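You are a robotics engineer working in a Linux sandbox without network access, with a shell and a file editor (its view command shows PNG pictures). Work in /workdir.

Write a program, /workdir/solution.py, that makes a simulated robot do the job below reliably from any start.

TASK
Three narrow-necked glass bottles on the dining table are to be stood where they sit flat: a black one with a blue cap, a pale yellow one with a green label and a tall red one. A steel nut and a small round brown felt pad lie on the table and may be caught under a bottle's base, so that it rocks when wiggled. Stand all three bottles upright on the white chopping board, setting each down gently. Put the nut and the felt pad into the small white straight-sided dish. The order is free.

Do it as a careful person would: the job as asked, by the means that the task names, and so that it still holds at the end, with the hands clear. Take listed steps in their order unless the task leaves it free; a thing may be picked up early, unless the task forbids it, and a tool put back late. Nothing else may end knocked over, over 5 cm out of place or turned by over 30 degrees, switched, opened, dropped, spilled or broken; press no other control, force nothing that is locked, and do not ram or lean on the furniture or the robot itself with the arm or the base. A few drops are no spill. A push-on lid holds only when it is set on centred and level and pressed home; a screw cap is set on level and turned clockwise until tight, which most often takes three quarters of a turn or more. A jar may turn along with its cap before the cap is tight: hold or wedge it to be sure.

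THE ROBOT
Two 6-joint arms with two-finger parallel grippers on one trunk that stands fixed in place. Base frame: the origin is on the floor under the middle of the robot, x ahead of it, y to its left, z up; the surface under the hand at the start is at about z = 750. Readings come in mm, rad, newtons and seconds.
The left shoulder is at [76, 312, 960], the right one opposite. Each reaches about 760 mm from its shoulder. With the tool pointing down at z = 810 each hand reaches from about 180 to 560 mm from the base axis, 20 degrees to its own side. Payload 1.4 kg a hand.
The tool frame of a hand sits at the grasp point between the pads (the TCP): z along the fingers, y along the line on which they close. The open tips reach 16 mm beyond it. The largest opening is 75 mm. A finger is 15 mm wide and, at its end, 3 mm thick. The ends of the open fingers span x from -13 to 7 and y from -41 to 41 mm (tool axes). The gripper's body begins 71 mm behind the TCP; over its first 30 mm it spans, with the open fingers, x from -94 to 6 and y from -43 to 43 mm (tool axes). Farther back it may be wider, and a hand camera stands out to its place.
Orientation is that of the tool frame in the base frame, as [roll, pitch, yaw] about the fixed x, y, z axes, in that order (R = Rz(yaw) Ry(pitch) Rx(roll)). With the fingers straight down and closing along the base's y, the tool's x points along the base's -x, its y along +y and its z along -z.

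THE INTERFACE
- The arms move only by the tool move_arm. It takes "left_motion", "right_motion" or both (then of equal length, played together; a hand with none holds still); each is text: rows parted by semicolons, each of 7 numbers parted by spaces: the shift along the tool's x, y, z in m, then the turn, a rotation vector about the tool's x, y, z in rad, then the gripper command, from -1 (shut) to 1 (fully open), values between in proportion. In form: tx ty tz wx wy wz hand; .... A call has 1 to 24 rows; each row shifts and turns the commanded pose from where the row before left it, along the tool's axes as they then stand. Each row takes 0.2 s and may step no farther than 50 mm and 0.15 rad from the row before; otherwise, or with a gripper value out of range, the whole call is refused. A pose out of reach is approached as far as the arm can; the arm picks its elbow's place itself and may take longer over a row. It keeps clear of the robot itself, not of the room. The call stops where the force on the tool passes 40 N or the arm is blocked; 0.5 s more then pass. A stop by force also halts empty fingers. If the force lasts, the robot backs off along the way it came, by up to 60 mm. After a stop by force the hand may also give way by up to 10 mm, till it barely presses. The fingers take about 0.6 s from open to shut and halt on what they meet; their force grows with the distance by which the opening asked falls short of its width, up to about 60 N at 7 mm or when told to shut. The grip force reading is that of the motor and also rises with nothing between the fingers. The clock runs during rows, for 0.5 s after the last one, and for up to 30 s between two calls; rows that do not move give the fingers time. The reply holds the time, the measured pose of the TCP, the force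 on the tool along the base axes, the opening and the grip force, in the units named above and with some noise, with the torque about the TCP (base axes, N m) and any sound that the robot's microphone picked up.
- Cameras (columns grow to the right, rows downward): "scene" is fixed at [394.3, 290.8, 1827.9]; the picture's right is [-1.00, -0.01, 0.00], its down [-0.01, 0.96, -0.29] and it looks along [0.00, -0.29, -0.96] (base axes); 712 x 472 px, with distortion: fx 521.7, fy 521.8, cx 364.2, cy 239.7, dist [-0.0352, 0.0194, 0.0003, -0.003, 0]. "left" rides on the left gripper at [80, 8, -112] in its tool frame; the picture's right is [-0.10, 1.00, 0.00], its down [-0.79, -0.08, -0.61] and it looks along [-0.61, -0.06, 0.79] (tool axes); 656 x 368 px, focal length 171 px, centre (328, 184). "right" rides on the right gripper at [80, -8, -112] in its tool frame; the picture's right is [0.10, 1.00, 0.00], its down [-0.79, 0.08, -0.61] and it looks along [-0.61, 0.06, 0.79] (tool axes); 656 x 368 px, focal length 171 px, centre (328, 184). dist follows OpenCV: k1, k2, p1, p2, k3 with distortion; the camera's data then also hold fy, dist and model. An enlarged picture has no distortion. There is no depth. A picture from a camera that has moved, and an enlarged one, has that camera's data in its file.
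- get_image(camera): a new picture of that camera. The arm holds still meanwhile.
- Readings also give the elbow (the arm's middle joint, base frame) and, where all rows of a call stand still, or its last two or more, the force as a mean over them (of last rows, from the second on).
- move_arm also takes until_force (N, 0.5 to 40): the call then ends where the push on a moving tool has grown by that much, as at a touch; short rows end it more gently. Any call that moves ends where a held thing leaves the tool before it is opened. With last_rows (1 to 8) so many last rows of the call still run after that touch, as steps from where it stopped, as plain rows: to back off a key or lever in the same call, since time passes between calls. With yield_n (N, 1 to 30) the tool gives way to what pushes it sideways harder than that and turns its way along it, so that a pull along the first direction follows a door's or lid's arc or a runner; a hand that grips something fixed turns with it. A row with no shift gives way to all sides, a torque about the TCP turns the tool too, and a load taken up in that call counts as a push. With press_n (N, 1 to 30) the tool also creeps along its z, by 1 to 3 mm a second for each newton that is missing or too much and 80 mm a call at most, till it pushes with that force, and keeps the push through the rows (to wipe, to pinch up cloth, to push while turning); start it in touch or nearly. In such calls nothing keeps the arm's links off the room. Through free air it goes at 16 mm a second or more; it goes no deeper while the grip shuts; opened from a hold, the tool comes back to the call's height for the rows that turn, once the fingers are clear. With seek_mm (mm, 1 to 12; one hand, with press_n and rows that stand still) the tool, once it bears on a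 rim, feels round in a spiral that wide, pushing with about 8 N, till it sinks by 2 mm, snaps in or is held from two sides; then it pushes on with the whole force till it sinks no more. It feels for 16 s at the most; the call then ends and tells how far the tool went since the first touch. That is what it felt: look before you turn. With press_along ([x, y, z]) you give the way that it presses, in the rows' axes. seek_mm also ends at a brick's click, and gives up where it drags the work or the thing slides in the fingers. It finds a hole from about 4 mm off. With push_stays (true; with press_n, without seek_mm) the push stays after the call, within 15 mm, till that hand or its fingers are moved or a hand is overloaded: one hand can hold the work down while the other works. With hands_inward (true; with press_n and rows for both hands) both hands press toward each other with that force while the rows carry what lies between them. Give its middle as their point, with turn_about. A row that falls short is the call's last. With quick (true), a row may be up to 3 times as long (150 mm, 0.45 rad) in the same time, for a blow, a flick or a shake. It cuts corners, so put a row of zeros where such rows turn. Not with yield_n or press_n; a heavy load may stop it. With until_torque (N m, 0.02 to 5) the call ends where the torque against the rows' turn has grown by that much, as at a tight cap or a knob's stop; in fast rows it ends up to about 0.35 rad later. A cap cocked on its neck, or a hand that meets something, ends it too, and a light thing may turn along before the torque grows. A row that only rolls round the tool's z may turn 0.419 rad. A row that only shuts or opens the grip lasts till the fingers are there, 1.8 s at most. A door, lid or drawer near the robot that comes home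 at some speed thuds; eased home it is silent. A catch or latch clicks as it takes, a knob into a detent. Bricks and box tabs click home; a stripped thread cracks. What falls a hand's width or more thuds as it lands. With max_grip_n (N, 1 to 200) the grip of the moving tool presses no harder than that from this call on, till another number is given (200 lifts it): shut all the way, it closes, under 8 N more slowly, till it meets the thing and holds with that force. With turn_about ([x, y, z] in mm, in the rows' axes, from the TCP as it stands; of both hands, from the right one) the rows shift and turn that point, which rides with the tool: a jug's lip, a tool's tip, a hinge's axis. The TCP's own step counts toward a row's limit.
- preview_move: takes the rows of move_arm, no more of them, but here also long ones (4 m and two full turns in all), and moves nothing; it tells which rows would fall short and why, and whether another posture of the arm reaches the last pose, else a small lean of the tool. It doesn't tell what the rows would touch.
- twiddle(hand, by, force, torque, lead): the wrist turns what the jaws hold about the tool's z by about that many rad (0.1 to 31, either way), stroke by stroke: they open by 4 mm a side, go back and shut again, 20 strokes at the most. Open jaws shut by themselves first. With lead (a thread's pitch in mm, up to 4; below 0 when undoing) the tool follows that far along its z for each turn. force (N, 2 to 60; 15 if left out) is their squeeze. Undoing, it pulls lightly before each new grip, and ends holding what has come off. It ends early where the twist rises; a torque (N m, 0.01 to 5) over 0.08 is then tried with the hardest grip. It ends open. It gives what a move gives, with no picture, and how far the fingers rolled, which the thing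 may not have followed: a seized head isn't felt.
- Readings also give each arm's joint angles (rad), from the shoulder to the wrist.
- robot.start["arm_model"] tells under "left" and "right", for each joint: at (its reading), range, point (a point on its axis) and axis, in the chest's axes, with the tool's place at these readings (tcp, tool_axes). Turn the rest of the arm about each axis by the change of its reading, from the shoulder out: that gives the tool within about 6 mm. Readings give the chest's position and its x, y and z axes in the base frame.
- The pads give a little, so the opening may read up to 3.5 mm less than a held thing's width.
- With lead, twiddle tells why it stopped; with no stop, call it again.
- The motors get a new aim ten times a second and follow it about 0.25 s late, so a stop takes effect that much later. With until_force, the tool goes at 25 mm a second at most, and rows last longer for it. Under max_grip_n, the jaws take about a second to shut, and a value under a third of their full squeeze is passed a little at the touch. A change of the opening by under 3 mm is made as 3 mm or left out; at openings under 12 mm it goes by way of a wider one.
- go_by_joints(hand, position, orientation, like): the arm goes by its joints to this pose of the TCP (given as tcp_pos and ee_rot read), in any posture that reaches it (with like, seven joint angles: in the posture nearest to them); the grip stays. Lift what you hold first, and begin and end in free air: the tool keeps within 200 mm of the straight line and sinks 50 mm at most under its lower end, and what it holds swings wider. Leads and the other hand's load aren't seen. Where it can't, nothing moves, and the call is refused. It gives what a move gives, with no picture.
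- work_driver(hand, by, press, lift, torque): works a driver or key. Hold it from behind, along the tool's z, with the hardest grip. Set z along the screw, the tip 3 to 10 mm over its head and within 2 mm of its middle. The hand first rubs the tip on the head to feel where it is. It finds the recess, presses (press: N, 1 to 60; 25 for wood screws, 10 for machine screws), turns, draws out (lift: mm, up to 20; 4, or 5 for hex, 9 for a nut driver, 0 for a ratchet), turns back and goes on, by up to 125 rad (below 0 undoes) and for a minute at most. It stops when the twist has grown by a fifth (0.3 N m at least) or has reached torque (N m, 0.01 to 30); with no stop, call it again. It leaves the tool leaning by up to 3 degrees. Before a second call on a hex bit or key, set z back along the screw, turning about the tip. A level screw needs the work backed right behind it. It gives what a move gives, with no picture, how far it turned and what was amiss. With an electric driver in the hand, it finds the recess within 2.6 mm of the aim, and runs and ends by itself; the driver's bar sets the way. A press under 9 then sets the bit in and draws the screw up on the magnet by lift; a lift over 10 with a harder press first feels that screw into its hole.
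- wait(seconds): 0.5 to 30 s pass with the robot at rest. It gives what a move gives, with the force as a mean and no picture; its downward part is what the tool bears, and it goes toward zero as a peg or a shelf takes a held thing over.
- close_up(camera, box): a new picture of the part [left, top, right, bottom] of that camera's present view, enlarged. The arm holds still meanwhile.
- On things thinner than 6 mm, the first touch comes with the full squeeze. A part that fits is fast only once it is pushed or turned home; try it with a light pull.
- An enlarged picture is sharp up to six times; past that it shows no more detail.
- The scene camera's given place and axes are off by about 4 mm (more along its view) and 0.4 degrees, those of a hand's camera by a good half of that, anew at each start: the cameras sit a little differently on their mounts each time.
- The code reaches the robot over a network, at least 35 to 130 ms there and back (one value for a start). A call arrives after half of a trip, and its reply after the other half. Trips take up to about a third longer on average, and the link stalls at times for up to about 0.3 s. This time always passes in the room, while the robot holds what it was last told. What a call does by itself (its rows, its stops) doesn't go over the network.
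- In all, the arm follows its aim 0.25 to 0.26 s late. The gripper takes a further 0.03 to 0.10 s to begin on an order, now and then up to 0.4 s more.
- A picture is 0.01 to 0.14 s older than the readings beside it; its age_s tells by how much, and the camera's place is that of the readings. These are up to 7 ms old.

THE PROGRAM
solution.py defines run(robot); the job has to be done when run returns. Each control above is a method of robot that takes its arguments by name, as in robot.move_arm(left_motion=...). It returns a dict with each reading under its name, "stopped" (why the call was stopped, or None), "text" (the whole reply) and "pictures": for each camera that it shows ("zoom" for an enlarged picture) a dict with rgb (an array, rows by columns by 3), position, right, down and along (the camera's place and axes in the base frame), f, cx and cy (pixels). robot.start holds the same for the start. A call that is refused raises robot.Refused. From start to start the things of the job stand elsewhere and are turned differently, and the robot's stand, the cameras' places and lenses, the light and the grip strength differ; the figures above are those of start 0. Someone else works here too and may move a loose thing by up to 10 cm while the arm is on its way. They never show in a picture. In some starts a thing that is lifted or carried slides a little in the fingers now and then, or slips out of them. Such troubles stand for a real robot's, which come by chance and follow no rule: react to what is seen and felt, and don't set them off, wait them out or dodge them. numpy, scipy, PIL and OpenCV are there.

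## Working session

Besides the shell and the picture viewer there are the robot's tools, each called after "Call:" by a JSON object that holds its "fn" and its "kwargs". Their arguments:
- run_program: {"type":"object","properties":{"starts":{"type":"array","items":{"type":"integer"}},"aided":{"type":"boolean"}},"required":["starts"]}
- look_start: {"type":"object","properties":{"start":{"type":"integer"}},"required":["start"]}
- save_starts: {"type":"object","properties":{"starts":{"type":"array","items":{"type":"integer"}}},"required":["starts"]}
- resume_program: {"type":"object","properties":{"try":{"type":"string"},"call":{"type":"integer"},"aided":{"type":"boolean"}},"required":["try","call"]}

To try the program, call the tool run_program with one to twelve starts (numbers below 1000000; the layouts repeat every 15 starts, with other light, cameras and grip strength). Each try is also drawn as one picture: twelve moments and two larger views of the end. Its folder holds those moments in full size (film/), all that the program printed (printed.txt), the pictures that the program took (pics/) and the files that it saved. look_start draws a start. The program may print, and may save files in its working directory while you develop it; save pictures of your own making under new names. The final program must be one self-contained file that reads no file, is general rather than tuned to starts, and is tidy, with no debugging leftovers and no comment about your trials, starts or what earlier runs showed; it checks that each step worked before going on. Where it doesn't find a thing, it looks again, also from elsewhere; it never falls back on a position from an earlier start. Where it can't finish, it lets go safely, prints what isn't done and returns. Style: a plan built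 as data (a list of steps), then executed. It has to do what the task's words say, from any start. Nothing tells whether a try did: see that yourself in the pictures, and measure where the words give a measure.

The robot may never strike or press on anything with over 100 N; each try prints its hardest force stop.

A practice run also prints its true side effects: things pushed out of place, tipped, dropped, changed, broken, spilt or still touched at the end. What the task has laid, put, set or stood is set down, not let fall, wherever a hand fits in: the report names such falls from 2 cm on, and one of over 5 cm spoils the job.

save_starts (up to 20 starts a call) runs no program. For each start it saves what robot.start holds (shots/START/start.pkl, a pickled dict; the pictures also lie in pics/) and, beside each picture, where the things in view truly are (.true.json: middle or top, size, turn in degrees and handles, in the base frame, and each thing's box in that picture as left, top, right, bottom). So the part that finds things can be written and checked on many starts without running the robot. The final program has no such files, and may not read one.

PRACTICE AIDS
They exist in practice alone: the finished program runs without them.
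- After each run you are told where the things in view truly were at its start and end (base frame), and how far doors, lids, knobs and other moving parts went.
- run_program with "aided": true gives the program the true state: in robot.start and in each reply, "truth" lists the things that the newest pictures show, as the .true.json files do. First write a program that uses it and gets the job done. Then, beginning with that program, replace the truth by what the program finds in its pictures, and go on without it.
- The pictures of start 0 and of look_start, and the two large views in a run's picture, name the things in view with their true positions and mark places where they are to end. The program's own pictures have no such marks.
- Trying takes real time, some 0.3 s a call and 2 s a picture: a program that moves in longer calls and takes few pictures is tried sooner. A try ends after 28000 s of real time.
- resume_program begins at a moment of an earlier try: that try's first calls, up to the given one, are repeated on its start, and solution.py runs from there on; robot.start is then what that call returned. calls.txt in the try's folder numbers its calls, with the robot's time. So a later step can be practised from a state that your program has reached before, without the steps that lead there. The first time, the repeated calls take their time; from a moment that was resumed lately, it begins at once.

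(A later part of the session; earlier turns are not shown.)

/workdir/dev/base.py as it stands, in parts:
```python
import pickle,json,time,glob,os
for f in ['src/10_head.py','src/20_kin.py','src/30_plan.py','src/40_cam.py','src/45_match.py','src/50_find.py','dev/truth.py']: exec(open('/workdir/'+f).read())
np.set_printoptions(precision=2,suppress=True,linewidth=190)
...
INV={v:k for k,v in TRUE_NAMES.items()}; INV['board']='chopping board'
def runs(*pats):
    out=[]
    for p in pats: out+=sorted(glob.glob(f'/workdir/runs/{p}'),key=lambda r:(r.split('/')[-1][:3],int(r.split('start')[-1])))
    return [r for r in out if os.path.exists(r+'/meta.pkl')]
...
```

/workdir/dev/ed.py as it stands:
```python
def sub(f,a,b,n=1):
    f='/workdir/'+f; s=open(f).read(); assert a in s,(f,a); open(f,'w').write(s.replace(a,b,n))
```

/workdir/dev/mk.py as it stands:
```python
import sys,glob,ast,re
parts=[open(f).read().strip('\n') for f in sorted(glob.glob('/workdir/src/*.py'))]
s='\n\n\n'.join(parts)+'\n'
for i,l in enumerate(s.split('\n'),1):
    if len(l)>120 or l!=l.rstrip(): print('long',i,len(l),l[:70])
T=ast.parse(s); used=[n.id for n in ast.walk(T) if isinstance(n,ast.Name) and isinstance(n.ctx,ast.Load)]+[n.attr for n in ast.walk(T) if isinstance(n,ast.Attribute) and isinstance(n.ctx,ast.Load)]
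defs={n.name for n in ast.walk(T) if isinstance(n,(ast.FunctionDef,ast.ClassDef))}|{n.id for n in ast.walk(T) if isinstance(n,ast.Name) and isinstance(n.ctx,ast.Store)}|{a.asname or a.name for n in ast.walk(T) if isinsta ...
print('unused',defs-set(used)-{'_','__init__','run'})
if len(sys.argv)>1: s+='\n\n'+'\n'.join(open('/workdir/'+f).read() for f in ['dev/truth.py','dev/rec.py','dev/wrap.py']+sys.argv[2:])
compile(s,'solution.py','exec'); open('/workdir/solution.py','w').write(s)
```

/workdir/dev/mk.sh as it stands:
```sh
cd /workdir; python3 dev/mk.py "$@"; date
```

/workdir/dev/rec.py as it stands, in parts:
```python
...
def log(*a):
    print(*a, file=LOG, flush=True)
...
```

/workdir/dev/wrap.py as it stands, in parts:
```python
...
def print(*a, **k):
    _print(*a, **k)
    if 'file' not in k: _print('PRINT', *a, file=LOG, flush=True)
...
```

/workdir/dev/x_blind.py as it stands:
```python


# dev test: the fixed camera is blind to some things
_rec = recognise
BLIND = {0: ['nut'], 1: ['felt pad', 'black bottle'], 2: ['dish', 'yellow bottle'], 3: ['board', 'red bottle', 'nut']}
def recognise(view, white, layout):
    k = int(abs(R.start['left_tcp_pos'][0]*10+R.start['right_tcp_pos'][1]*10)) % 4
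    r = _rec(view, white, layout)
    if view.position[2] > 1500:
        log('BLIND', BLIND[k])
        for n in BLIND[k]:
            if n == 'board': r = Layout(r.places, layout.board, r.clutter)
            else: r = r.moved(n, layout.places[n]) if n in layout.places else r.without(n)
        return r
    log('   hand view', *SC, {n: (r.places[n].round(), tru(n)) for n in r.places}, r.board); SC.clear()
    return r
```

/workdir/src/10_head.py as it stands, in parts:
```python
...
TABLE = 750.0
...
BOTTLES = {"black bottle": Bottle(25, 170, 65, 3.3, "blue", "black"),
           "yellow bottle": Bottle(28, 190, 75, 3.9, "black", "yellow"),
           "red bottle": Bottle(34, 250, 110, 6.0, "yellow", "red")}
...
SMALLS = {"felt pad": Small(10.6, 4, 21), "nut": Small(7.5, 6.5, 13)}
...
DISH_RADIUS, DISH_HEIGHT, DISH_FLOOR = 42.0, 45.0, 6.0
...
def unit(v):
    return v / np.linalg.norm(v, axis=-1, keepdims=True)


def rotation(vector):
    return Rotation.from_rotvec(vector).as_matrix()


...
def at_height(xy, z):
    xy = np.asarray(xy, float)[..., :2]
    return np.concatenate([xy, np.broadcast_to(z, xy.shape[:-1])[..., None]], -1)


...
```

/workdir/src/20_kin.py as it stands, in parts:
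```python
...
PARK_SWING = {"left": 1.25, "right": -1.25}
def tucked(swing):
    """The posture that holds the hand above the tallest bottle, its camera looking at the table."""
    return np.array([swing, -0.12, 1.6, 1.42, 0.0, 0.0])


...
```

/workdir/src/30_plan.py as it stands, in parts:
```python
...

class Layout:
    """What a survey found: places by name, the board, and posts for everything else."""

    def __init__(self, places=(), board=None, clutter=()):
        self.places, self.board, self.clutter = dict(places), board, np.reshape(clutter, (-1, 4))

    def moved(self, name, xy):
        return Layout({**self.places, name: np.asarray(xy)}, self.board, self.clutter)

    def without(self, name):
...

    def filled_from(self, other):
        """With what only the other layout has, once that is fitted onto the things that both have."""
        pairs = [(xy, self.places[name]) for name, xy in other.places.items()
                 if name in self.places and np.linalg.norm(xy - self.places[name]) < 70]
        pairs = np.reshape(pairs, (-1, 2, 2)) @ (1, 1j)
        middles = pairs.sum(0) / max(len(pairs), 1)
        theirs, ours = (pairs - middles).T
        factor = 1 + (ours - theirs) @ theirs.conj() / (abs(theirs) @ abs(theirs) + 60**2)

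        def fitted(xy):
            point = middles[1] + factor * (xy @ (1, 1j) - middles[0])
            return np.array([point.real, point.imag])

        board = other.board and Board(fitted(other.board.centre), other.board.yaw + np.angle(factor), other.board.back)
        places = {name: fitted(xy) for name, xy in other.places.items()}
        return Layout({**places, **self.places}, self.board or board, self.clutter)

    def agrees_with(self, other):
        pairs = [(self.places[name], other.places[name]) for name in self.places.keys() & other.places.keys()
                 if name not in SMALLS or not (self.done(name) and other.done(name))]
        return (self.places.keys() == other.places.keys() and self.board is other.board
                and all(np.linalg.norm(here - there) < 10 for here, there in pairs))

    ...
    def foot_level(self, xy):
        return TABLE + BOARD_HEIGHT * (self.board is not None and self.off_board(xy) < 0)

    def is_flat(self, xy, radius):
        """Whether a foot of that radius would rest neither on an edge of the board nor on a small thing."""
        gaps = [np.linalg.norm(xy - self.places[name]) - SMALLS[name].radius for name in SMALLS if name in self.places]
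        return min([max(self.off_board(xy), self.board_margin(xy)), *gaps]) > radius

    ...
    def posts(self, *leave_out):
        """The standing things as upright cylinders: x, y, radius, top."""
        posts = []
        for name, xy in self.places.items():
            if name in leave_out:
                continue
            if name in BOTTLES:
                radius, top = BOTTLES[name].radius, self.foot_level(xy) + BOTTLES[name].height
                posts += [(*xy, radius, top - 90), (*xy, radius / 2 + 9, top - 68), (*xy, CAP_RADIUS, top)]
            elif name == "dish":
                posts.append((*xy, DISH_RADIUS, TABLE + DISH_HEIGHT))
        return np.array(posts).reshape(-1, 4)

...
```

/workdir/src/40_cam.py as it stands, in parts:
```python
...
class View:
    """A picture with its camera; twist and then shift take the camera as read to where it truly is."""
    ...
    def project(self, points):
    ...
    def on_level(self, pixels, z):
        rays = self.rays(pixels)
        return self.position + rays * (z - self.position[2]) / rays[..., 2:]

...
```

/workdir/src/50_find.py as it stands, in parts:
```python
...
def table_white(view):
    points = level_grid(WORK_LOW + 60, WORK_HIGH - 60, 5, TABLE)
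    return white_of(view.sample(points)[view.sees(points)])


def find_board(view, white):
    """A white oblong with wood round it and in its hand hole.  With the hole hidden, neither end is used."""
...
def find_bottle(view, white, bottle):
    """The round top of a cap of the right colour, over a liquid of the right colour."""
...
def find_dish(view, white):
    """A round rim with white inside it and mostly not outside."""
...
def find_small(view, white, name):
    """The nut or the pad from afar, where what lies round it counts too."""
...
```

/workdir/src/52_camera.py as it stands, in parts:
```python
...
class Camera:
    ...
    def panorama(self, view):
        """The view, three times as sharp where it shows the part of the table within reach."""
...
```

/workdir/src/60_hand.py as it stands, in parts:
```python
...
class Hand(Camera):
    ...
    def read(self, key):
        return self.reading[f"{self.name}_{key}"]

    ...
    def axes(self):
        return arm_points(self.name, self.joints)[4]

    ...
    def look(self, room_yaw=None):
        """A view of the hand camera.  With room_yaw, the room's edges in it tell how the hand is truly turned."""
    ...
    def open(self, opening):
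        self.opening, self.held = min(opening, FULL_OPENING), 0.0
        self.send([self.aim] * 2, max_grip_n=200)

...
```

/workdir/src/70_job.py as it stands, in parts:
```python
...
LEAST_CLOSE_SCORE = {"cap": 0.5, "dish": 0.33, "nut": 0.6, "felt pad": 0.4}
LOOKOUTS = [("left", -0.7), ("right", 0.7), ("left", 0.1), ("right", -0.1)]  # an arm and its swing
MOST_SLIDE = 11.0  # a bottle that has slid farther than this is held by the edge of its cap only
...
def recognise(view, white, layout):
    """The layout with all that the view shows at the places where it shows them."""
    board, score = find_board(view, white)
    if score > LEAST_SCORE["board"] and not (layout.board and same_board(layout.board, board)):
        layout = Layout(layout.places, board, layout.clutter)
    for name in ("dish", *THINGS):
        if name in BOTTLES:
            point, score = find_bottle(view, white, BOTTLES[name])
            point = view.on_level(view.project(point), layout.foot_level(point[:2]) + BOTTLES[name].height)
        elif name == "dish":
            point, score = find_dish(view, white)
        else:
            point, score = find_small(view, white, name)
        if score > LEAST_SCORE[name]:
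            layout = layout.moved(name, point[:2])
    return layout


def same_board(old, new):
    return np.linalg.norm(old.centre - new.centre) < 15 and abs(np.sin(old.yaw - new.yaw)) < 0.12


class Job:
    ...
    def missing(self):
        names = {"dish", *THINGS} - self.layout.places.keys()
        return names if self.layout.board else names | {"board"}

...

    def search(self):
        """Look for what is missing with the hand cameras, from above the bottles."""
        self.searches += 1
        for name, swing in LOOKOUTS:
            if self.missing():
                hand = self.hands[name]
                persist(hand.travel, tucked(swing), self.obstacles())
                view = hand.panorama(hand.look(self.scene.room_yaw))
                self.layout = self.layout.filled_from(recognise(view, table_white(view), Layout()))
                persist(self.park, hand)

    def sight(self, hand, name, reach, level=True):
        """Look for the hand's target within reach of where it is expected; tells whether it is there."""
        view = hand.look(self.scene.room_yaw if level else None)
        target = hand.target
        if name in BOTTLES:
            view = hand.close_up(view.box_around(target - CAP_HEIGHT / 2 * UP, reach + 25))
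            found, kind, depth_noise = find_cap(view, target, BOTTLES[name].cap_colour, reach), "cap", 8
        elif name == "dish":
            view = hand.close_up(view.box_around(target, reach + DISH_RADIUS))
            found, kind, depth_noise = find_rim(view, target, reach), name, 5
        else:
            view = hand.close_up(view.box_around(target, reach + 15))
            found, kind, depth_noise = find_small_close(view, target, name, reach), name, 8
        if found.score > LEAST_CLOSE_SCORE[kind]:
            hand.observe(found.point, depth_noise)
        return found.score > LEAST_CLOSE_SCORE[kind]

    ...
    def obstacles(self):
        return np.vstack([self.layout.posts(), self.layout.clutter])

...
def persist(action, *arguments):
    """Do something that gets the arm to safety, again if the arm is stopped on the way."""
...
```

Call:
{"fn": "run_program", "kwargs": {"starts": [211,201,202,203,204,205,206,207,208,210,212,213], "aided": true}}

```text
start 211: the program ran to its end; ended at 41 s after 67 calls; force stops 0; side effects: none; picture: runs/022_start211/film.png
truly, at the start (base frame, mm): soy sauce bottle middle [414.0, 216.0, 835.0], turned 47.0 degrees; chopping board middle [633.0, 58.0, 755.0], turned 3.0 degrees; steel nut middle [328.0, 60.0, 753.0], turned 49.0 degrees; ramekin middle [312.0, -130.0, 773.0], turned -10.0 degrees; salad dressing bottle middle [330.0, -327.0, 845.0], turned -176.0 degrees; felt pad middle [488.0, -301.0, 752.0], turned -66.0 degrees; rosehip syrup bottle middle [553.0, 230.0, 875.0], turned 31.0 degrees; used cereal bowl middle [600.0, 400.0, 780.0], turned -90.0 degrees
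truly, at the end (base frame, mm): soy sauce bottle middle [414.0, 216.0, 835.0], turned 47.0 degrees; chopping board middle [633.0, 58.0, 755.0], turned 3.0 degrees; steel nut middle [328.0, 60.0, 753.0], turned 49.0 degrees; ramekin middle [312.0, -130.0, 773.0], turned -10.0 degrees; salad dressing bottle middle [330.0, -327.0, 845.0], turned -176.0 degrees; felt pad middle [488.0, -301.0, 752.0], turned -66.0 degrees; rosehip syrup bottle middle [553.0, 230.0, 875.0], turned 31.0 degrees

start 201: the program ran to its end; ended at 39 s after 65 calls; force stops 0; side effects: none; picture: runs/022_start201/film.png
truly, at the start (base frame, mm): soy sauce bottle middle [303.0, 114.0, 835.0], turned 169.0 degrees; chopping board middle [575.0, -137.0, 755.0], turned -96.0 degrees; steel nut middle [425.0, 90.0, 753.0], turned -158.0 degrees; ramekin middle [346.0, -26.0, 773.0], turned -130.0 degrees; salad dressing bottle middle [339.0, -297.0, 845.0], turned -144.0 degrees; felt pad middle [369.0, -212.0, 752.0], turned 156.0 degrees; rosehip syrup bottle middle [503.0, 180.0, 875.0], turned -155.0 degrees; used cereal bowl middle [600.0, 400.0, 780.0], turned -90.0 degrees; egg cup middle [600.0, -450.0, 776.0], turned -90.0 degrees
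truly, at the end (base frame, mm): soy sauce bottle middle [303.0, 114.0, 835.0], turned 169.0 degrees; chopping board middle [575.0, -137.0, 755.0], turned -96.0 degrees; steel nut middle [425.0, 90.0, 753.0], turned -158.0 degrees; ramekin middle [346.0, -26.0, 773.0], turned -130.0 degrees; salad dressing bottle middle [339.0, -297.0, 845.0], turned -144.0 degrees; felt pad middle [369.0, -212.0, 752.0], turned 156.0 degrees; rosehip syrup bottle middle [503.0, 180.0, 875.0], turned -155.0 degrees

start 202: the program ran to its end; ended at 43 s after 66 calls; force stops 0; side effects: none; picture: runs/022_start202/film.png
truly, at the start (base frame, mm): soy sauce bottle middle [288.0, 222.0, 835.0], turned 125.0 degrees; chopping board middle [586.0, -7.0, 755.0], turned -85.0 degrees; steel nut middle [415.0, 263.0, 753.0], turned 127.0 degrees; ramekin middle [390.0, 53.0, 773.0], turned -115.0 degrees; salad dressing bottle middle [513.0, -271.0, 845.0], turned 51.0 degrees; felt pad middle [394.0, -36.0, 752.0], turned 79.0 degrees; rosehip syrup bottle middle [524.0, 311.0, 875.0], turned -72.0 degrees; used cereal bowl middle [600.0, 450.0, 780.0], turned -90.0 degrees
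truly, at the end (base frame, mm): soy sauce bottle middle [288.0, 222.0, 835.0], turned 125.0 degrees; chopping board middle [586.0, -7.0, 755.0], turned -85.0 degrees; steel nut middle [415.0, 263.0, 753.0], turned 127.0 degrees; ramekin middle [390.0, 53.0, 773.0], turned -115.0 degrees; salad dressing bottle middle [513.0, -271.0, 845.0], turned 51.0 degrees; felt pad middle [394.0, -36.0, 752.0], turned 79.0 degrees; rosehip syrup bottle middle [524.0, 311.0, 875.0], turned -72.0 degrees

start 203: the program ran to its end; ended at 45 s after 67 calls; force stops 0; side effects: none; picture: runs/022_start203/film.png
truly, at the start (base frame, mm): soy sauce bottle middle [301.0, 165.0, 835.0], turned 91.0 degrees; chopping board middle [579.0, 25.0, 755.0], turned -91.0 degrees; steel nut middle [413.0, 296.0, 753.0], turned -90.0 degrees; ramekin middle [353.0, 68.0, 773.0], turned 62.0 degrees; salad dressing bottle middle [369.0, -60.0, 845.0], turned -9.0 degrees; felt pad middle [353.0, -257.0, 752.0], turned 67.0 degrees; rosehip syrup bottle middle [546.0, 246.0, 875.0], turned -99.0 degrees; used cereal bowl middle [600.0, 450.0, 780.0], turned -90.0 degrees
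truly, at the end (base frame, mm): soy sauce bottle middle [301.0, 165.0, 835.0], turned 91.0 degrees; chopping board middle [579.0, 25.0, 755.0], turned -91.0 degrees; steel nut middle [413.0, 296.0, 753.0], turned -90.0 degrees; ramekin middle [353.0, 68.0, 773.0], turned 62.0 degrees; salad dressing bottle middle [369.0, -60.0, 845.0], turned -9.0 degrees; felt pad middle [353.0, -257.0, 752.0], turned 67.0 degrees; rosehip syrup bottle middle [546.0, 246.0, 875.0], turned -99.0 degrees

start 204: the program ran to its end; ended at 43 s after 67 calls; force stops 0; side effects: none; picture: runs/022_start204/film.png
truly, at the start (base frame, mm): soy sauce bottle middle [311.0, 90.0, 835.0], turned 6.0 degrees; chopping board middle [576.0, 24.0, 755.0], turned 87.0 degrees; steel nut middle [377.0, 68.0, 753.0], turned 142.0 degrees; ramekin middle [387.0, -82.0, 773.0], turned 131.0 degrees; salad dressing bottle middle [427.0, -306.0, 845.0], turned -125.0 degrees; felt pad middle [306.0, -96.0, 752.0], turned 58.0 degrees; rosehip syrup bottle middle [455.0, 275.0, 875.0], turned 24.0 degrees
truly, at the end (base frame, mm): soy sauce bottle middle [311.0, 90.0, 835.0], turned 6.0 degrees; chopping board middle [576.0, 24.0, 755.0], turned 87.0 degrees; steel nut middle [377.0, 68.0, 753.0], turned 142.0 degrees; ramekin middle [387.0, -82.0, 773.0], turned 131.0 degrees; salad dressing bottle middle [427.0, -306.0, 845.0], turned -125.0 degrees; felt pad middle [306.0, -96.0, 752.0], turned 58.0 degrees; rosehip syrup bottle middle [455.0, 275.0, 875.0], turned 24.0 degrees

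start 205: the program ran to its end; ended at 43 s after 67 calls; force stops 0; side effects: none; picture: runs/022_start205/film.png
truly, at the start (base frame, mm): soy sauce bottle middle [442.0, 110.0, 835.0], turned 25.0 degrees; chopping board middle [590.0, 20.0, 755.0], turned -90.0 degrees; steel nut middle [340.0, 116.0, 753.0], turned 70.0 degrees; ramekin middle [425.0, -88.0, 773.0], turned 71.0 degrees; salad dressing bottle middle [297.0, -215.0, 845.0], turned -123.0 degrees; felt pad middle [450.0, -256.0, 752.0], turned -94.0 degrees; rosehip syrup bottle middle [717.0, 272.0, 875.0], turned -41.0 degrees
truly, at the end (base frame, mm): soy sauce bottle middle [442.0, 110.0, 835.0], turned 25.0 degrees; chopping board middle [590.0, 20.0, 755.0], turned -90.0 degrees; steel nut middle [340.0, 116.0, 753.0], turned 70.0 degrees; ramekin middle [425.0, -88.0, 773.0], turned 71.0 degrees; salad dressing bottle middle [297.0, -215.0, 845.0], turned -123.0 degrees; felt pad middle [450.0, -256.0, 752.0], turned -94.0 degrees; rosehip syrup bottle middle [717.0, 272.0, 875.0], turned -41.0 degrees

start 206: the program ran to its end; ended at 38 s after 65 calls; force stops 0; side effects: none; picture: runs/022_start206/film.png
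truly, at the start (base frame, mm): soy sauce bottle middle [467.0, 206.0, 835.0], turned 153.0 degrees; chopping board middle [629.0, -37.0, 755.0], turned -98.0 degrees; steel nut middle [457.0, -62.0, 753.0], turned -90.0 degrees; ramekin middle [383.0, -42.0, 773.0], turned 69.0 degrees; salad dressing bottle middle [326.0, -307.0, 845.0], turned -74.0 degrees; felt pad middle [530.0, -255.0, 752.0], turned 119.0 degrees; rosehip syrup bottle middle [663.0, 194.0, 875.0], turned 70.0 degrees; used cereal bowl middle [600.0, 350.0, 780.0], turned -90.0 degrees
truly, at the end (base frame, mm): soy sauce bottle middle [467.0, 206.0, 835.0], turned 153.0 degrees; chopping board middle [629.0, -37.0, 755.0], turned -98.0 degrees; steel nut middle [457.0, -62.0, 753.0], turned -90.0 degrees; ramekin middle [383.0, -42.0, 773.0], turned 69.0 degrees; salad dressing bottle middle [326.0, -307.0, 845.0], turned -74.0 degrees; felt pad middle [530.0, -255.0, 752.0], turned 119.0 degrees; rosehip syrup bottle middle [663.0, 194.0, 875.0], turned 70.0 degrees

start 207: the program ran to its end; ended at 44 s after 67 calls; force stops 0; side effects: none; picture: runs/022_start207/film.png
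truly, at the start (base frame, mm): soy sauce bottle middle [515.0, 223.0, 835.0], turned 150.0 degrees; chopping board middle [590.0, -80.0, 755.0], turned -90.0 degrees; steel nut middle [418.0, 147.0, 753.0], turned 84.0 degrees; ramekin middle [405.0, -11.0, 773.0], turned -66.0 degrees; salad dressing bottle middle [327.0, -260.0, 845.0], turned 73.0 degrees; felt pad middle [303.0, -149.0, 752.0], turned 48.0 degrees; rosehip syrup bottle middle [523.0, 132.0, 875.0], turned 21.0 degrees; used cereal bowl middle [600.0, 350.0, 780.0], turned -90.0 degrees
truly, at the end (base frame, mm): soy sauce bottle middle [515.0, 223.0, 835.0], turned 150.0 degrees; chopping board middle [590.0, -80.0, 755.0], turned -90.0 degrees; steel nut middle [418.0, 147.0, 753.0], turned 84.0 degrees; ramekin middle [405.0, -11.0, 773.0], turned -66.0 degrees; salad dressing bottle middle [327.0, -260.0, 845.0], turned 73.0 degrees; felt pad middle [303.0, -149.0, 752.0], turned 48.0 degrees; rosehip syrup bottle middle [523.0, 132.0, 875.0], turned 21.0 degrees

start 208: the program ran to its end; ended at 42 s after 67 calls; force stops 0; side effects: none; picture: runs/022_start208/film.png
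truly, at the start (base frame, mm): soy sauce bottle middle [354.0, 91.0, 835.0], turned 149.0 degrees; chopping board middle [619.0, 1.0, 755.0], turned 85.0 degrees; steel nut middle [323.0, 16.0, 753.0], turned 35.0 degrees; ramekin middle [339.0, -58.0, 773.0], turned 15.0 degrees; salad dressing bottle middle [347.0, -168.0, 845.0], turned 133.0 degrees; felt pad middle [495.0, -237.0, 752.0], turned 9.0 degrees; rosehip syrup bottle middle [610.0, 239.0, 875.0], turned 39.0 degrees; used cereal bowl middle [600.0, 400.0, 780.0], turned -90.0 degrees
truly, at the end (base frame, mm): soy sauce bottle middle [354.0, 91.0, 835.0], turned 149.0 degrees; chopping board middle [619.0, 1.0, 755.0], turned 85.0 degrees; steel nut middle [323.0, 16.0, 753.0], turned 35.0 degrees; ramekin middle [339.0, -58.0, 773.0], turned 15.0 degrees; salad dressing bottle middle [347.0, -168.0, 845.0], turned 133.0 degrees; felt pad middle [495.0, -237.0, 752.0], turned 9.0 degrees; rosehip syrup bottle middle [610.0, 239.0, 875.0], turned 39.0 degrees

start 210: the program ran to its end; ended at 44 s after 68 calls; force stops 0; side effects: none; picture: runs/022_start210/film.png
truly, at the start (base frame, mm): soy sauce bottle middle [423.0, 269.0, 835.0], turned -45.0 degrees; chopping board middle [582.0, 63.0, 755.0], turned 85.0 degrees; steel nut middle [398.0, -16.0, 753.0], turned 4.0 degrees; ramekin middle [325.0, 73.0, 773.0], turned -121.0 degrees; salad dressing bottle middle [411.0, -239.0, 845.0], turned -138.0 degrees; felt pad middle [506.0, -228.0, 752.0], turned -155.0 degrees; rosehip syrup bottle middle [586.0, 278.0, 875.0], turned 102.0 degrees; used cereal bowl middle [600.0, 400.0, 780.0], turned -90.0 degrees
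truly, at the end (base frame, mm): soy sauce bottle middle [423.0, 269.0, 835.0], turned -45.0 degrees; chopping board middle [582.0, 63.0, 755.0], turned 85.0 degrees; steel nut middle [398.0, -16.0, 753.0], turned 4.0 degrees; ramekin middle [325.0, 73.0, 773.0], turned -121.0 degrees; salad dressing bottle middle [411.0, -239.0, 845.0], turned -138.0 degrees; felt pad middle [506.0, -228.0, 752.0], turned -155.0 degrees; rosehip syrup bottle middle [586.0, 278.0, 875.0], turned 102.0 degrees

start 212: the program ran to its end; ended at 43 s after 66 calls; force stops 0; side effects: none; picture: runs/022_start212/film.png
truly, at the start (base frame, mm): soy sauce bottle middle [404.0, 244.0, 835.0], turned 100.0 degrees; chopping board middle [590.0, -30.0, 755.0], turned -90.0 degrees; steel nut middle [277.0, 132.0, 753.0], turned 101.0 degrees; ramekin middle [395.0, 31.0, 773.0], turned -24.0 degrees; salad dressing bottle middle [389.0, -339.0, 845.0], turned 61.0 degrees; felt pad middle [400.0, -110.0, 752.0], turned -23.0 degrees; rosehip syrup bottle middle [505.0, 256.0, 875.0], turned 96.0 degrees; used cereal bowl middle [600.0, 400.0, 780.0], turned -90.0 degrees
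truly, at the end (base frame, mm): soy sauce bottle middle [404.0, 244.0, 835.0], turned 100.0 degrees; chopping board middle [590.0, -30.0, 755.0], turned -90.0 degrees; steel nut middle [277.0, 132.0, 753.0], turned 101.0 degrees; ramekin middle [395.0, 31.0, 773.0], turned -24.0 degrees; salad dressing bottle middle [389.0, -339.0, 845.0], turned 61.0 degrees; felt pad middle [400.0, -110.0, 752.0], turned -23.0 degrees; rosehip syrup bottle middle [505.0, 256.0, 875.0], turned 96.0 degrees

start 213: the program ran to its end; ended at 42 s after 67 calls; force stops 0; side effects: none; picture: runs/022_start213/film.png
truly, at the start (base frame, mm): soy sauce bottle middle [389.0, 112.0, 835.0], turned -10.0 degrees; chopping board middle [590.0, 20.0, 755.0], turned -90.0 degrees; steel nut middle [300.0, 114.0, 753.0], turned 23.0 degrees; ramekin middle [381.0, 0.0, 773.0], turned -92.0 degrees; salad dressing bottle middle [506.0, -171.0, 845.0], turned -106.0 degrees; felt pad middle [358.0, -158.0, 752.0], turned -160.0 degrees; rosehip syrup bottle middle [596.0, 283.0, 875.0], turned 117.0 degrees; used cereal bowl middle [600.0, 450.0, 780.0], turned -90.0 degrees
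truly, at the end (base frame, mm): soy sauce bottle middle [389.0, 112.0, 835.0], turned -10.0 degrees; chopping board middle [590.0, 20.0, 755.0], turned -90.0 degrees; steel nut middle [300.0, 114.0, 753.0], turned 23.0 degrees; ramekin middle [381.0, 0.0, 773.0], turned -92.0 degrees; salad dressing bottle middle [506.0, -171.0, 845.0], turned -106.0 degrees; felt pad middle [358.0, -158.0, 752.0], turned -160.0 degrees; rosehip syrup bottle middle [596.0, 283.0, 875.0], turned 117.0 degrees
```

```bash
cd /workdir; cat > dev/lv.py <<'EOF'
exec(open('/workdir/dev/base.py').read())
def lviews(run):
    L,T=pickle.load(open(run+'/views.pkl','rb')); out=[]
    for n,s,d in L:
        v=View.__new__(View); v.__dict__=dict(d); v.rgb=cv2.imdecode(d['rgb'],1); out.append((n,s,v))
    return out,{k:np.array(T[INV[k]]['centre'][:2]) for k in INV if INV[k] in T}
EOF
cat > dev/t_look.py <<'EOF'
import sys
exec(open('/workdir/dev/lv.py').read())
out=[]
for run in runs('022*')[int(sys.argv[1])::2]:
    V,T=lviews(run)
    for n,s,v in V[1:]:
        w=table_white(v); r={}
        b,sc=find_board(v,w); r['board']=(sc,b.centre-T['board'])
        for k in BOTTLES:
            p,sc=find_bottle(v,w,BOTTLES[k]); p=v.on_level(v.project(p),TABLE+BOTTLES[k].height); r[k]=(sc,p[:2]-T[k])
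        p,sc=find_dish(v,w); r['dish']=(sc,p[:2]-T['dish'])
        for k in SMALLS:
            p,sc=find_small(v,w,k); r[k]=(sc,p[:2]-T[k])
        out.append((run[-3:],n,s,r))
pickle.dump(out,open(f'/tmp/look{sys.argv[1]}.pkl','wb'))
EOF
cat > dev/t_look2.py <<'EOF'
import pickle,numpy as np
O=sorted(pickle.load(open('/tmp/look0.pkl','rb'))+pickle.load(open('/tmp/look1.pkl','rb')),key=lambda o:o[0])
for k in O[0][3]:
    print(k,[f'{o[1][0]}{o[2]}' for o in O[:8]])
    for i in range(0,len(O),8):
        print(' ',O[i][0],*[(f'{int(o[3][k][0]*100):3d}/{np.linalg.norm(o[3][k][1]):<3.0f}' if np.linalg.norm(o[3][k][1])<70 else f'{int(o[3][k][0]*100):3d}X   ') for o in O[i:i+8]])
EOF
time (OMP_NUM_THREADS=1 python3 dev/t_look.py 0 & OMP_NUM_THREADS=1 python3 dev/t_look.py 1; wait); python3 dev/t_look2.py
```

```text
board ['l0.45', 'l0.05', 'l-0.35', 'l-0.75', 'r-0.45', 'r-0.05', 'r0.35', 'r0.75']
  201  53/9    59X     53/27   52X     75/36   65/26   77/17   49/44 
  202  85/47   51X     66X     74/7    78/15   60/24   75X     63/32 
  203  72/52   68X     72/36   54/44   53/44   79/35   54/22   57X   
  204  80/16   75/20   57/12   57/37   61X     54X     52X     48X   
  205  64/35   62/24   77/16   65/22   57/26   77/6    52X     61/16 
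  206  67X     79/9    75/49   65/33   80X     68/20   76/22   62/13 
  207  41X     67/51   41X     62/48   55X     63/8    65X     58/24 
  208  50/64   72/23   77/43   75/21   83/48   58/35   58/69   50X   
  210  80/7    79/17   80/25   79/25   67/57   85/17   70/18   69/23 
  211  55/34   60/13   67/15   36X     59/52   66/53   65/16   66/57 
  212  86/28   71X     81/26   78/31   94/14   83/12   74/14   71/10 
  213  60/44   52X     50/61   56/31   76/31   83/6    64/19   57/33 
black bottle ['l0.45', 'l0.05', 'l-0.35', 'l-0.75', 'r-0.45', 'r-0.05', 'r0.35', 'r0.75']
  201  29X     37X     91/5    92/60   92X     95/32   95/30   42X   
  202  62/23   69/28   38X     95/16   54X     50X     88X     31X   
  203  93/25   81/55   75/10   54/16    0X     29X     94/47   30X   
  204  37X     91/5    94/14   82/20    0X     93/20   86/50   26X   
  205  92/22   84/8    78/10   55/17    0X     95/10   92X     93/13 
  206  82/47   33X     94/21   92/22   89X     89/28   71X     71/25 
  207  88/43   35X     57/64   93/54   87X     84/22   32X     84X   
  208  73/36   97/9    94/22   92/9    37X     95/7    96/14   94/34 
  210  73/4    90/9    90/12   92/14   23X     86/10   83/22   42X   
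  211  76/20   77/7    92/10   57X      2X     93/26   84/25   78/43 
  212  93/11   79X     94/11   95/14   43X     88/21   88/6    44X   
  213  88/14   57/58   85/13   37X     15X     91/28   94/8    93/21 
yellow bottle ['l0.45', 'l0.05', 'l-0.35', 'l-0.75', 'r-0.45', 'r-0.05', 'r0.35', 'r0.75']
  201  23X     23X     76/16   23X     69/15   65/5    77/6    32/29 
  202  26X     40X     39X     69/36   79/13   90/18   55/52   68/21 
  203  14X     85X     81/12   60/34   16X     79/27   80/23   83X   
  204  24X     35/11   68X     26X     60X     87/29   89/25   88/21 
  205  23X     21X     86/20   18X     63/12   66/6    66/53   69/7  
  206  23X     16X     73/47   24X     63/38   72/2    76/5    59/11 
  207  27X     19X     23X     19X     81/17   46/8    70/46   72/18 
  208   7X     24/60   85/17   20X     62/36   80/5    62/20   72/15 
  210  29X     63/22   59/38   55/46   76/32   25/23   43/8    65/9  
  211  27X     26X     38/59   18X     48X     74/21   81/8    29X   
  212  32X     17X     56/48   18X     82/6    84/3    87/1    77/6  
  213  23X     49X     19X     71/49   70/24   74X     79/15   70/26 
red bottle ['l0.45', 'l0.05', 'l-0.35', 'l-0.75', 'r-0.45', 'r-0.05', 'r0.35', 'r0.75']
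  201  75/31   34X     94/23   66/33   40X     77/59   10X     29X   
  202  32X     45/47   25X     73/11   43X     75X     44X     43X   
  203  85/4    39X     20X     27X     38X     88/66   43X     21X   
  204  83/8    56/20   21/16   41/28   26X     38/68   14X     30X   
  205  38X     78/29   36X     23X     35X     20/22   32X     40X   
  206  43/40   50/42   28/17   72/58   10X     45X     11X     45X   
  207  45X     30X     28/29   38X     17X     35X      6X     44X   
  208  30X     95/15    9X     80/23   45X     59/58   43X     45X   
  210  35/62   57/37   12X     48/29   42X     74/22    6X     51X   
  211  69/37   84/10   14X     35X     46X     45X     14X     36X   
  212  85/24   65X     26X     59/22   42X     90/29   48/5    44X   
  213  38X     32X     38X     70/10   40X     84/63   49/21   44X   
dish ['l0.45', 'l0.05', 'l-0.35', 'l-0.75', 'r-0.45', 'r-0.05', 'r0.35', 'r0.75']
  201  37X     83/9    96/5    78X     83/31   92/24   92/20   61/61 
  202  64X     36/59   70X     96/12   22/1    86/12   81X     86/31 
  203  73X     73X     72/17   90/27   43X     93/35   92/39   87X   
  204  41X     74/14   61/33   85/36   63/39   77/31   59/41   58/48 
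  205  50X     83/22   85/15   83/19   66/20   83/4    81X     82/7  
  206  46X     92/6    91/39   92/23   88/52   94/14   92/9    92/5  
  207  56X     88/45   55X     94/19   88/34   94/12   67X     83/33 
  208  32X     93/13   94/28   96/14   57X     95/5    91/25   88/21 
  210  58X     96/5    96/12   96/17   74X     91/10   93/10   93/14 
  211  46X     75/37   92/21   56X     63/29   92/26   91/10   87/39 
  212  97/20   50X     95/17   96/18   93/17   96/11   96/7    95/8  
  213  95/18   44/54   84/18   85/17   65/31   94/15   95/3    92/19 
felt pad ['l0.45', 'l0.05', 'l-0.35', 'l-0.75', 'r-0.45', 'r-0.05', 'r0.35', 'r0.75']
  201  44X     94/21   91/10   42X     82/21   88/16   86/10   81/27 
  202  41X     87/36   74X     77/13   89/2    60/14   73X     81/27 
  203  42X     85X     90/16   54X     88/14   86/1    84/27   86/61 
  204  41X     93/18   52X     70/29   70/37   74/32   74/38   79/46 
  205  49X     90/30   86/15   85/18   57/69   79/6    69X     80/9  
  206  40X     92/3    87/58   81/41   65X     66/11   70/6    74/10 
  207  33X     87/67   47X     85/16   83/26   88/10   82X     86/28 
  208  43X     91/25   82/38   82/23   81X     84/20   80/38   83/31 
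  210  43X     83/20   74/33   57/40   54/54   45/14   63/14   32X   
  211  47X     74/57   64/29   37X     38X     83/44   85/7    82/50 
  212  90/26   47X     65/23   58/23   73/14   79/8    82/4    84/4  
  213  41X     51X     81/33   68/33   76/21   76/8    79/8    80/20 
nut ['l0.45', 'l0.05', 'l-0.35', 'l-0.75', 'r-0.45', 'r-0.05', 'r0.35', 'r0.75']
  201  94/36   92X     95/12   94X     94/35   93/33   94/29   90X   
  202  95/57   94/50   90X     94/21   51X     92/24   91X     67X   
  203  94/22   90X     92/27   93/31   52X     94/59   95/58   53X   
  204  94/24   93/16   92/13   84/30   92/42   94/38   93/56   93/69 
  205  93/20   92/15   93/13   91/14   48X     94/8    91X     95/10 
  206  95/64   94/7    93/44   80/28   93/64   94/15   95/9    93/3  
  207  92/44   92/21   91/41   94/30   75X     93/19   90X     94/57 
  208  50X     93/11   94/29   94/13   56X     93/2    94/28   94/27 
  210  94/7    94/10   94/18   94/23   93/42   92/12   93/13   92/15 
  211  53X     94/21   94/11   47X     46X     92/28   94/15   94/49 
  212  56X     89X     94/6    93/9    48X     95/13   95/8    96/9  
  213  94/14   90/35   92/16   92/18   59X     94/25   95/5    95/13 
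real	2m44.981s
user	5m1.051s
sys	0m17.877s
```

```bash
cd /workdir; cat > dev/t_look3.py <<'EOF'
import sys
exec(open('/workdir/dev/lv.py').read())
O={(o[0],o[1],o[2]):o[3] for o in pickle.load(open('/tmp/look0.pkl','rb'))+pickle.load(open('/tmp/look1.pkl','rb'))}
LEAST = {**dict.fromkeys(BOTTLES, 0.55), "board": 0.42, "dish": 0.7, "nut": 0.83, "felt pad": 0.66}
H={**{k:b.height for k,b in {**BOTTLES,**SMALLS}.items()},'dish':DISH_HEIGHT,'board':5}
def lined(v,pairs):
    rays=unit(np.reshape(pairs,(-1,2,3))-v.position); turn=np.zeros(3)
    for scale in (0.04,0.012):
        turn=least_squares(lambda t: np.concatenate([np.linalg.norm(rays[:,0]@rotation(t).T-rays[:,1],axis=1)/scale,t/0.08]),turn,loss='cauchy').x
    v=copy.copy(v); v.axes=v.axes@rotation(turn).T; return v
out=[]
for run in runs('022*')[int(sys.argv[1])::2]:
    V,T=lviews(run)
    for n,s,v0 in V[1:]:
        o=O[run[-3:],n,s]; r={}
        for k in o:
            v=lined(v0,[(at_height(T[j]+o[j][1],TABLE+H[j]),at_height(T[j],TABLE+H[j])) for j in o if j not in (k,'board') and o[j][0]>LEAST[j]])
            w=table_white(v)
            if k=='board': b,sc=find_board(v,w); p=b.centre
            elif k in BOTTLES: p,sc=find_bottle(v,w,BOTTLES[k]); p=v.on_level(v.project(p),TABLE+BOTTLES[k].height)
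            elif k=='dish': p,sc=find_dish(v,w)
            else: p,sc=find_small(v,w,k)
            r[k]=(sc,p[:2]-T[k])
        out.append((run[-3:],n,s,r))
pickle.dump(out,open(f'/tmp/lookb{sys.argv[1]}.pkl','wb'))
EOF
time (OMP_NUM_THREADS=1 python3 dev/t_look3.py 0 & OMP_NUM_THREADS=1 python3 dev/t_look3.py 1; wait); sed 's/tmp\/look/tmp\/lookb/g' dev/t_look2.py | python3
```

```text
board ['l0.45', 'l0.05', 'l-0.35', 'l-0.75', 'r-0.45', 'r-0.05', 'r0.35', 'r0.75']
  201  53/9    58X     60/7    50/44   89/5    78/5    88/5    46/7  
  202  53/42   80/42   52/42   74/5    86/9    78/7    74/19   79/6  
  203  87/3    54/29   90/3    84/6    50/38   73/9    47X     68/7  
  204  89/4    86/6    59/17   85/4    56/47   64/14   64/12   61/9  
  205  82/2    65/4    76/2    69/4    56/44   74/7    67/12   70/2  
  206  54/18   83/1    68/12   73/8    65/17   74/3    82/11   63/7  
  207  53/12   77/13   42/14   74/4    82/11   62/10   82/15   63/10 
  208  65/46   82/5    72/17   79/1    55/45   72/12   56/47   66/9  
  210  82/2    85/4    90/2    82/2    55/8    88/5    73/2    79/2  
  211  63/12   61/7    74/2    36X     59/52   52/40   73/4    49/45 
  212  91/3    52X     84/3    79/3    89/6    80/6    78/6    77/6  
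  213  82/11   50/30   65/15   69/7    76/13   83/4    73/7    77/4  
black bottle ['l0.45', 'l0.05', 'l-0.35', 'l-0.75', 'r-0.45', 'r-0.05', 'r0.35', 'r0.75']
  201  37X     38X     91/3    80/7    91X     93/5    94X     41X   
  202  66/15   71/7    40X     93/7    48X     47X     51/39   29X   
  203  85/5    67/20   80/4    66/6     0X     28X     80/39   40X   
  204  39X     93/3    96/3    92/6     0X     94/6    93/6    27X   
  205  83/4    82/3    84/4    66/6     0X     94/2    72/25   92/2  
  206  68/12   33X     86/11   97/4    90X     88/3    72X     68/5  
  207  94/27   36X     73/30   94/2    91X     84/10    9/63   92X   
  208  73/36   95/3    95/8    88/2    27X     95/2    85/25   95/1  
  210  70/4    94/5    93/3    93/0    30X     89/1    89X     41X   
  211  83/8    81/2    89/5    57X      2X     72X     78/12   85/25 
  212  95/3    52/34   95/3    96/2    41X     90/5    87/7    45X   
  213  87/2    88/16   84/2    33X     13X     93/1    94/3    93/4  
yellow bottle ['l0.45', 'l0.05', 'l-0.35', 'l-0.75', 'r-0.45', 'r-0.05', 'r0.35', 'r0.75']
  201  28X     23X     73/5    23X     64/2    56/2    77/5    40/39 
  202  23X     73X     32X     72/11   79/11   81/0    67X     65/11 
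  203  17X     19/56   84/2    82/3    13X     77/4    80/14   78/5  
  204  29X     36/13   82/34   19X     87/24   82/4    83/5    89/3  
  205  28X     20X     86/5    19X     63/12   65/1    55/5    70/4  
  206  31X     17X     65/9    25X     57/20   68/2    79/3    63/4  
  207  23X     19X     24X     17X     75/4    46/11   48/3    80/4  
  208   9X     21/40   72/37   20X     48/67   76/3    69/6    63/2  
  210  28X     70/7    73/4    79/1    76/9    31/17   47/1    74/2  
  211  29X     27X     50/16   18X     48X     70/8    84/4    40X   
  212  29X     19X     64/20   18X     83/2    80/3    87/4    77/3  
  213  23X     86/27   19X     69/4    81/12   63X     74/3    57/6  
red bottle ['l0.45', 'l0.05', 'l-0.35', 'l-0.75', 'r-0.45', 'r-0.05', 'r0.35', 'r0.75']
  201  31/26   36X     93/5    20X     40X     76/10   11X     26X   
  202  54/39   61/46   13X     57/30   43X     87/9    44X     41X   
  203  85/11   26/49   32X     54/14   32X     86/30   45X     21X   
  204  81/11   74/4    21/13   76/4    36X     43X     62/11   42X   
  205  35X     80/6    39X     34X     35X     24/3    21X     36X   
  206  27/65   56/16   19/65   95/6    12X     45X     10X     45X   
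  207  80/7    38X     31X     33X     15X     33X      8X     44X   
  208  81X     95/4    10X     79/16   37X     67/26   44X     46X   
  210  35/54   77/13   10X     63/10   37X     79/12    8X     53/19 
  211  89/8    87/7     9X     38X     46X     45X     14X     35X   
  212  88/15   22X     30X     64/6    42X     90/6    49/8    45X   
  213  36X     50X     38X     79/14   43X     85/4    52/8    43X   
dish ['l0.45', 'l0.05', 'l-0.35', 'l-0.75', 'r-0.45', 'r-0.05', 'r0.35', 'r0.75']
  201  41X     83/4    97/1    60X     79/3    95/1    97/1    61/34 
  202  61/12   52/25   61/6    96/2    22/2    93/1    89/9    96/1  
  203  72X     64/27   72/2    96/2    39X     93/1    83/11   95/11 
  204  41X     75/1    82/9    96/1    88/4    91/2    90/2    89/1  
  205  48X     86/1    85/1    85/4    67/2    83/3    80/13   80/4  
  206  51X     94/2    92/2    92/1    59/20   96/1    96/1    94/1  
  207  50X     95/1    59X     96/2    96/2    94/4    76/4    95/2  
  208  32X     96/0    87/7    97/2    51/6    95/2    87/5    96/2  
  210  58X     97/3    96/2    96/1    68X     93/2    93/1    95/2  
  211  42X     94/2    94/6    56X     63/29   89/7    91/2    88/4  
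  212  97/2    52X     96/2    96/2    93/1    95/2    96/2    96/2  
  213  97/2    81/8    95/1    95/1    69/3    94/1    95/2    96/2  
felt pad ['l0.45', 'l0.05', 'l-0.35', 'l-0.75', 'r-0.45', 'r-0.05', 'r0.35', 'r0.75']
  201  44X     94/8    91/3    47X     82/2    87/3    86/2    80/34 
  202  40X     90/32   63/16   78/1    88/9    59/1    72/13   79/4  
  203  42X     66/66   91/6    53X     88/14   87/5    84/17   87/12 
  204  44X     93/2    55X     77/5    78/4    74/4    76/3    82/1  
  205  50X     92/1    87/0    86/6    58X     79/2    70/10   80/2  
  206  44X     92/5    86/10   84/4    65/35   65/1    71/4    74/4  
  207  36X     91/6    45X     85/2    84/1    87/8    86/8    87/3  
  208  52X     92/4    73/13   81/4    77X     82/0    80/13   82/5  
  210  42X     87/6    80/3    72/3    52/19   48/3    70/3    35X   
  211  38X     80/4    66/8    37X     38X     83/19   87/1    87/20 
  212  90/3    54X     66/2    58/2    74/1    80/2    83/1    86/1  
  213  43X     89/8    86/4    74/2    75/13   75/1    81/1    82/2  
nut ['l0.45', 'l0.05', 'l-0.35', 'l-0.75', 'r-0.45', 'r-0.05', 'r0.35', 'r0.75']
  201  94/23   92X     95/1    95/12   93/5    94/1    94/3    91/55 
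  202  95/26   96/11   92/26   94/4    56X     91/4    89/13   69X   
  203  95/2    92/55   92/5    93/4    53X     94/12   90/37   52X   
  204  94/19   93/2    93/13   83/4    94/3    94/4    94/4    95/3  
  205  94/5    91/0    94/2    92/2    50X     94/3    89/18   96/1  
  206  95/19   95/2    93/3    80/1    93/13   94/1    94/1    93/1  
  207  93/21   92/5    93/23   94/2    78X     94/4    90/21   95/5  
  208  49X     94/1    94/8    94/1    58X     94/2    94/8    94/2  
  210  93/8    94/1    94/1    94/2    92/16   92/2    94/2    92/1  
  211  56X     93/2    94/1    70X     46X     91/23   94/3    94/5  
  212  54X     90/55   92/3    92/1    48X     95/3    95/3    96/3  
  213  94/0    93/13   93/2    92/3    44X     94/1    95/1    96/2  
real	3m6.084s
user	5m38.906s
sys	0m21.484s
```

```bash
cd /workdir; cat > /tmp/e.py <<'EOF'
exec(open('/workdir/dev/ed.py').read())
s=open('src/30_plan.py').read()
a=s.index('    def filled_from('); b=s.index('    def agrees_with(')
s=s[:a]+'''    def filled_from(self, other, witness):
        """With what only the other layout has, as far as a witness has it at the same place."""
        places = {name: xy for name, xy in other.places.items()
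                  if name in witness.places and np.linalg.norm(xy - witness.places[name]) < 25}
        board = other.board if same_board(other.board, witness.board) else None
        return Layout({**places, **self.places}, self.board or board, self.clutter)

'''+s[b:]
open('src/30_plan.py','w').write(s)
sub('src/30_plan.py','''class Layout:
''','''def same_board(one, other):
    return one and other and np.linalg.norm(one.centre - other.centre) < 15 and abs(np.sin(one.yaw - other.yaw)) < 0.12


class Layout:
''')
sub('src/30_plan.py','''    def is_flat(''','''    def top(self, name):
        height = DISH_HEIGHT if name == "dish" else {**BOTTLES, **SMALLS}[name].height
        return at_height(self.places[name], self.foot_level(self.places[name]) + height)

    def is_flat(''')
sub('src/30_plan.py','''                radius, top = BOTTLES[name].radius, self.foot_level(xy) + BOTTLES[name].height
''','''                radius, top = BOTTLES[name].radius, self.top(name)[2]
''')
sub('src/70_job.py','''not (layout.board and same_board(layout.board, board))''','''not same_board(layout.board, board)''')
sub('src/70_job.py','''def same_board(old, new):
    return np.linalg.norm(old.centre - new.centre) < 15 and abs(np.sin(old.yaw - new.yaw)) < 0.12
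''','''def lined_up(view, layout):
    """The view, turned about its camera until the things that it shows lie where the layout has them."""
    seen, turn = recognise(view, table_white(view), Layout()), np.zeros(3)
    pairs = [(seen.top(name), layout.top(name)) for name in seen.places if name in layout.places]
    rays = unit(np.reshape(pairs, (-1, 2, 3)) - view.position)

    def misses(turn, scale):
        return [*np.linalg.norm(rays[:, 0] @ rotation(turn).T - rays[:, 1], axis=1) / scale, *turn / 0.08]

    for scale in (0.04, 0.012):
        turn = least_squares(misses, turn, loss="cauchy", args=[scale]).x
    turned = copy.copy(view)
    turned.axes = view.axes @ rotation(turn).T
    return turned
''')
s=open('src/70_job.py').read()
a=s.index('    def search('); b=s.index('    def sight(')
s=s[:a]+'''    def search(self):
        """Look for what is missing with the hand cameras, from above the bottles, until two views agree on it."""
        layouts = []
        for hand in self.hands.values():
            for swing in np.sign(PARK_SWING[hand.name]) * (LOOKOUT_SWINGS + 0.1 * self.searches):
                if self.missing():
                    persist(hand.travel, tucked(swing), self.obstacles())
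                    view = lined_up(hand.panorama(hand.look(self.scene.room_yaw)), self.layout)
                    layouts.append(recognise(view, table_white(view), Layout(board=self.layout.board)))
                    for witness in layouts[:-1]:
                        self.layout = self.layout.filled_from(layouts[-1], witness)
            persist(self.park, hand)
        for layout in layouts:
            self.layout = self.layout.filled_from(layout, layout)
        self.searches += 1

'''+s[b:]
open('src/70_job.py','w').write(s)
sub('src/70_job.py','''LOOKOUTS = [("left", -0.7), ("right", 0.7), ("left", 0.1), ("right", -0.1)]  # an arm and its swing''','''LOOKOUT_SWINGS = np.array([0.05, -0.35, -0.75, 0.45])  # of an arm toward its own side''')
EOF
python3 /tmp/e.py; sed -i "s/BLIND = .*/BLIND = {0: ['nut', 'yellow bottle'], 1: ['felt pad', 'black bottle'], 2: ['dish', 'yellow bottle'], 3: ['red bottle', 'felt pad']}/" dev/x_blind.py; sh dev/mk.sh dev dev/x_blind.py; grep -h "sight sma" runs/01[2-9]*/log.txt runs/02*/log.txt 2>/dev/null | wc -l; python3 - <<'EOF'
import glob,re,collections,numpy as np
D=collections.defaultdict(list)
for f in sorted(glob.glob('/workdir/runs/01[2-9]*/log.txt')+glob.glob('/workdir/runs/02*/log.txt')):
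    cur=None;k=0
    for l in open(f):
        if l.startswith('=='): cur=l.split()[1]; k=0
        m=re.search(r'sight (sma|cap|rim) (-?[\d.]+)',l)
        if m:
            kind=m.group(1); D[cur if kind!='rim' else 'rim',kind,min(k,3) if kind!='rim' else 0].append((float(m.group(2)),f.split('/')[-2])); k+=1
for k in sorted(D): v=sorted(D[k]); print(k,len(v),[x[0] for x in v[:12]],np.median([x[0] for x in v]))
EOF
```

```text
unused set()
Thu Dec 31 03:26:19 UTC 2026
283
('black', 'cap', 0) 53 [0.9, 0.91, 0.92, 0.93, 0.93, 0.94, 0.95, 0.95, 0.96, 0.97, 0.97, 0.97] 1.0
('black', 'cap', 1) 53 [0.94, 0.95, 0.96, 0.96, 0.96, 0.97, 0.97, 0.97, 0.97, 0.97, 0.97, 0.97] 1.0
('black', 'cap', 2) 53 [0.96, 0.97, 0.98, 0.98, 0.98, 0.99, 0.99, 0.99, 0.99, 0.99, 0.99, 0.99] 1.0
('black', 'cap', 3) 39 [0.94, 0.96, 0.96, 0.98, 0.98, 0.99, 0.99, 1.0, 1.0, 1.01, 1.01, 1.01] 1.02
('felt', 'sma', 0) 48 [0.72, 0.74, 0.74, 0.76, 0.76, 0.77, 0.77, 0.77, 0.78, 0.79, 0.8, 0.8] 0.855
('felt', 'sma', 1) 48 [0.16, 0.19, 0.19, 0.22, 0.28, 0.28, 0.43, 0.53, 0.55, 0.57, 0.61, 0.62] 0.765
('felt', 'sma', 2) 42 [0.22, 0.41, 0.41, 0.42, 0.43, 0.45, 0.55, 0.55, 0.58, 0.59, 0.59, 0.59] 0.655
('felt', 'sma', 3) 2 [0.43, 0.9] 0.665
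('nut', 'sma', 0) 51 [0.27, 0.88, 0.89, 0.89, 0.9, 0.9, 0.9, 0.9, 0.91, 0.91, 0.91, 0.91] 0.92
('nut', 'sma', 1) 46 [0.27, 0.31, 0.31, 0.31, 0.76, 0.79, 0.8, 0.84, 0.84, 0.84, 0.86, 0.86] 0.88
('nut', 'sma', 2) 40 [0.5, 0.66, 0.66, 0.67, 0.75, 0.75, 0.78, 0.81, 0.83, 0.84, 0.84, 0.84] 0.87
('nut', 'sma', 3) 6 [0.85, 0.86, 0.89, 0.9, 0.91, 0.91] 0.895
('red', 'cap', 0) 52 [0.91, 0.93, 0.93, 0.94, 0.94, 0.95, 0.95, 0.95, 0.95, 0.96, 0.96, 0.96] 0.99
('red', 'cap', 1) 52 [0.88, 0.93, 0.97, 0.98, 0.99, 0.99, 0.99, 0.99, 0.99, 0.99, 1.0, 1.0] 1.01
('red', 'cap', 2) 52 [0.76, 0.82, 0.86, 0.89, 0.94, 0.95, 0.96, 0.96, 0.97, 0.97, 0.97, 0.97] 0.99
('red', 'cap', 3) 39 [0.91, 0.92, 0.94, 0.94, 0.94, 0.95, 0.95, 0.95, 0.95, 0.95, 0.96, 0.96] 0.98
('rim', 'rim', 0) 81 [0.52, 0.53, 0.55, 0.56, 0.57, 0.58, 0.59, 0.59, 0.59, 0.6, 0.6, 0.6] 0.69
('yellow', 'cap', 0) 65 [0.25, 0.53, 0.57, 0.72, 0.73, 0.75, 0.76, 0.79, 0.82, 0.82, 0.83, 0.86] 0.96
('yellow', 'cap', 1) 64 [0.8, 0.84, 0.89, 0.91, 0.93, 0.94, 0.94, 0.96, 0.96, 0.97, 0.97, 0.97] 1.01
('yellow', 'cap', 2) 64 [0.9, 0.92, 0.95, 0.98, 0.99, 0.99, 1.0, 1.0, 1.0, 1.0, 1.0, 1.0] 1.02
('yellow', 'cap', 3) 38 [0.81, 0.88, 0.92, 0.92, 0.93, 0.94, 0.94, 0.95, 0.95, 0.95, 0.95, 0.96] 0.97
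```

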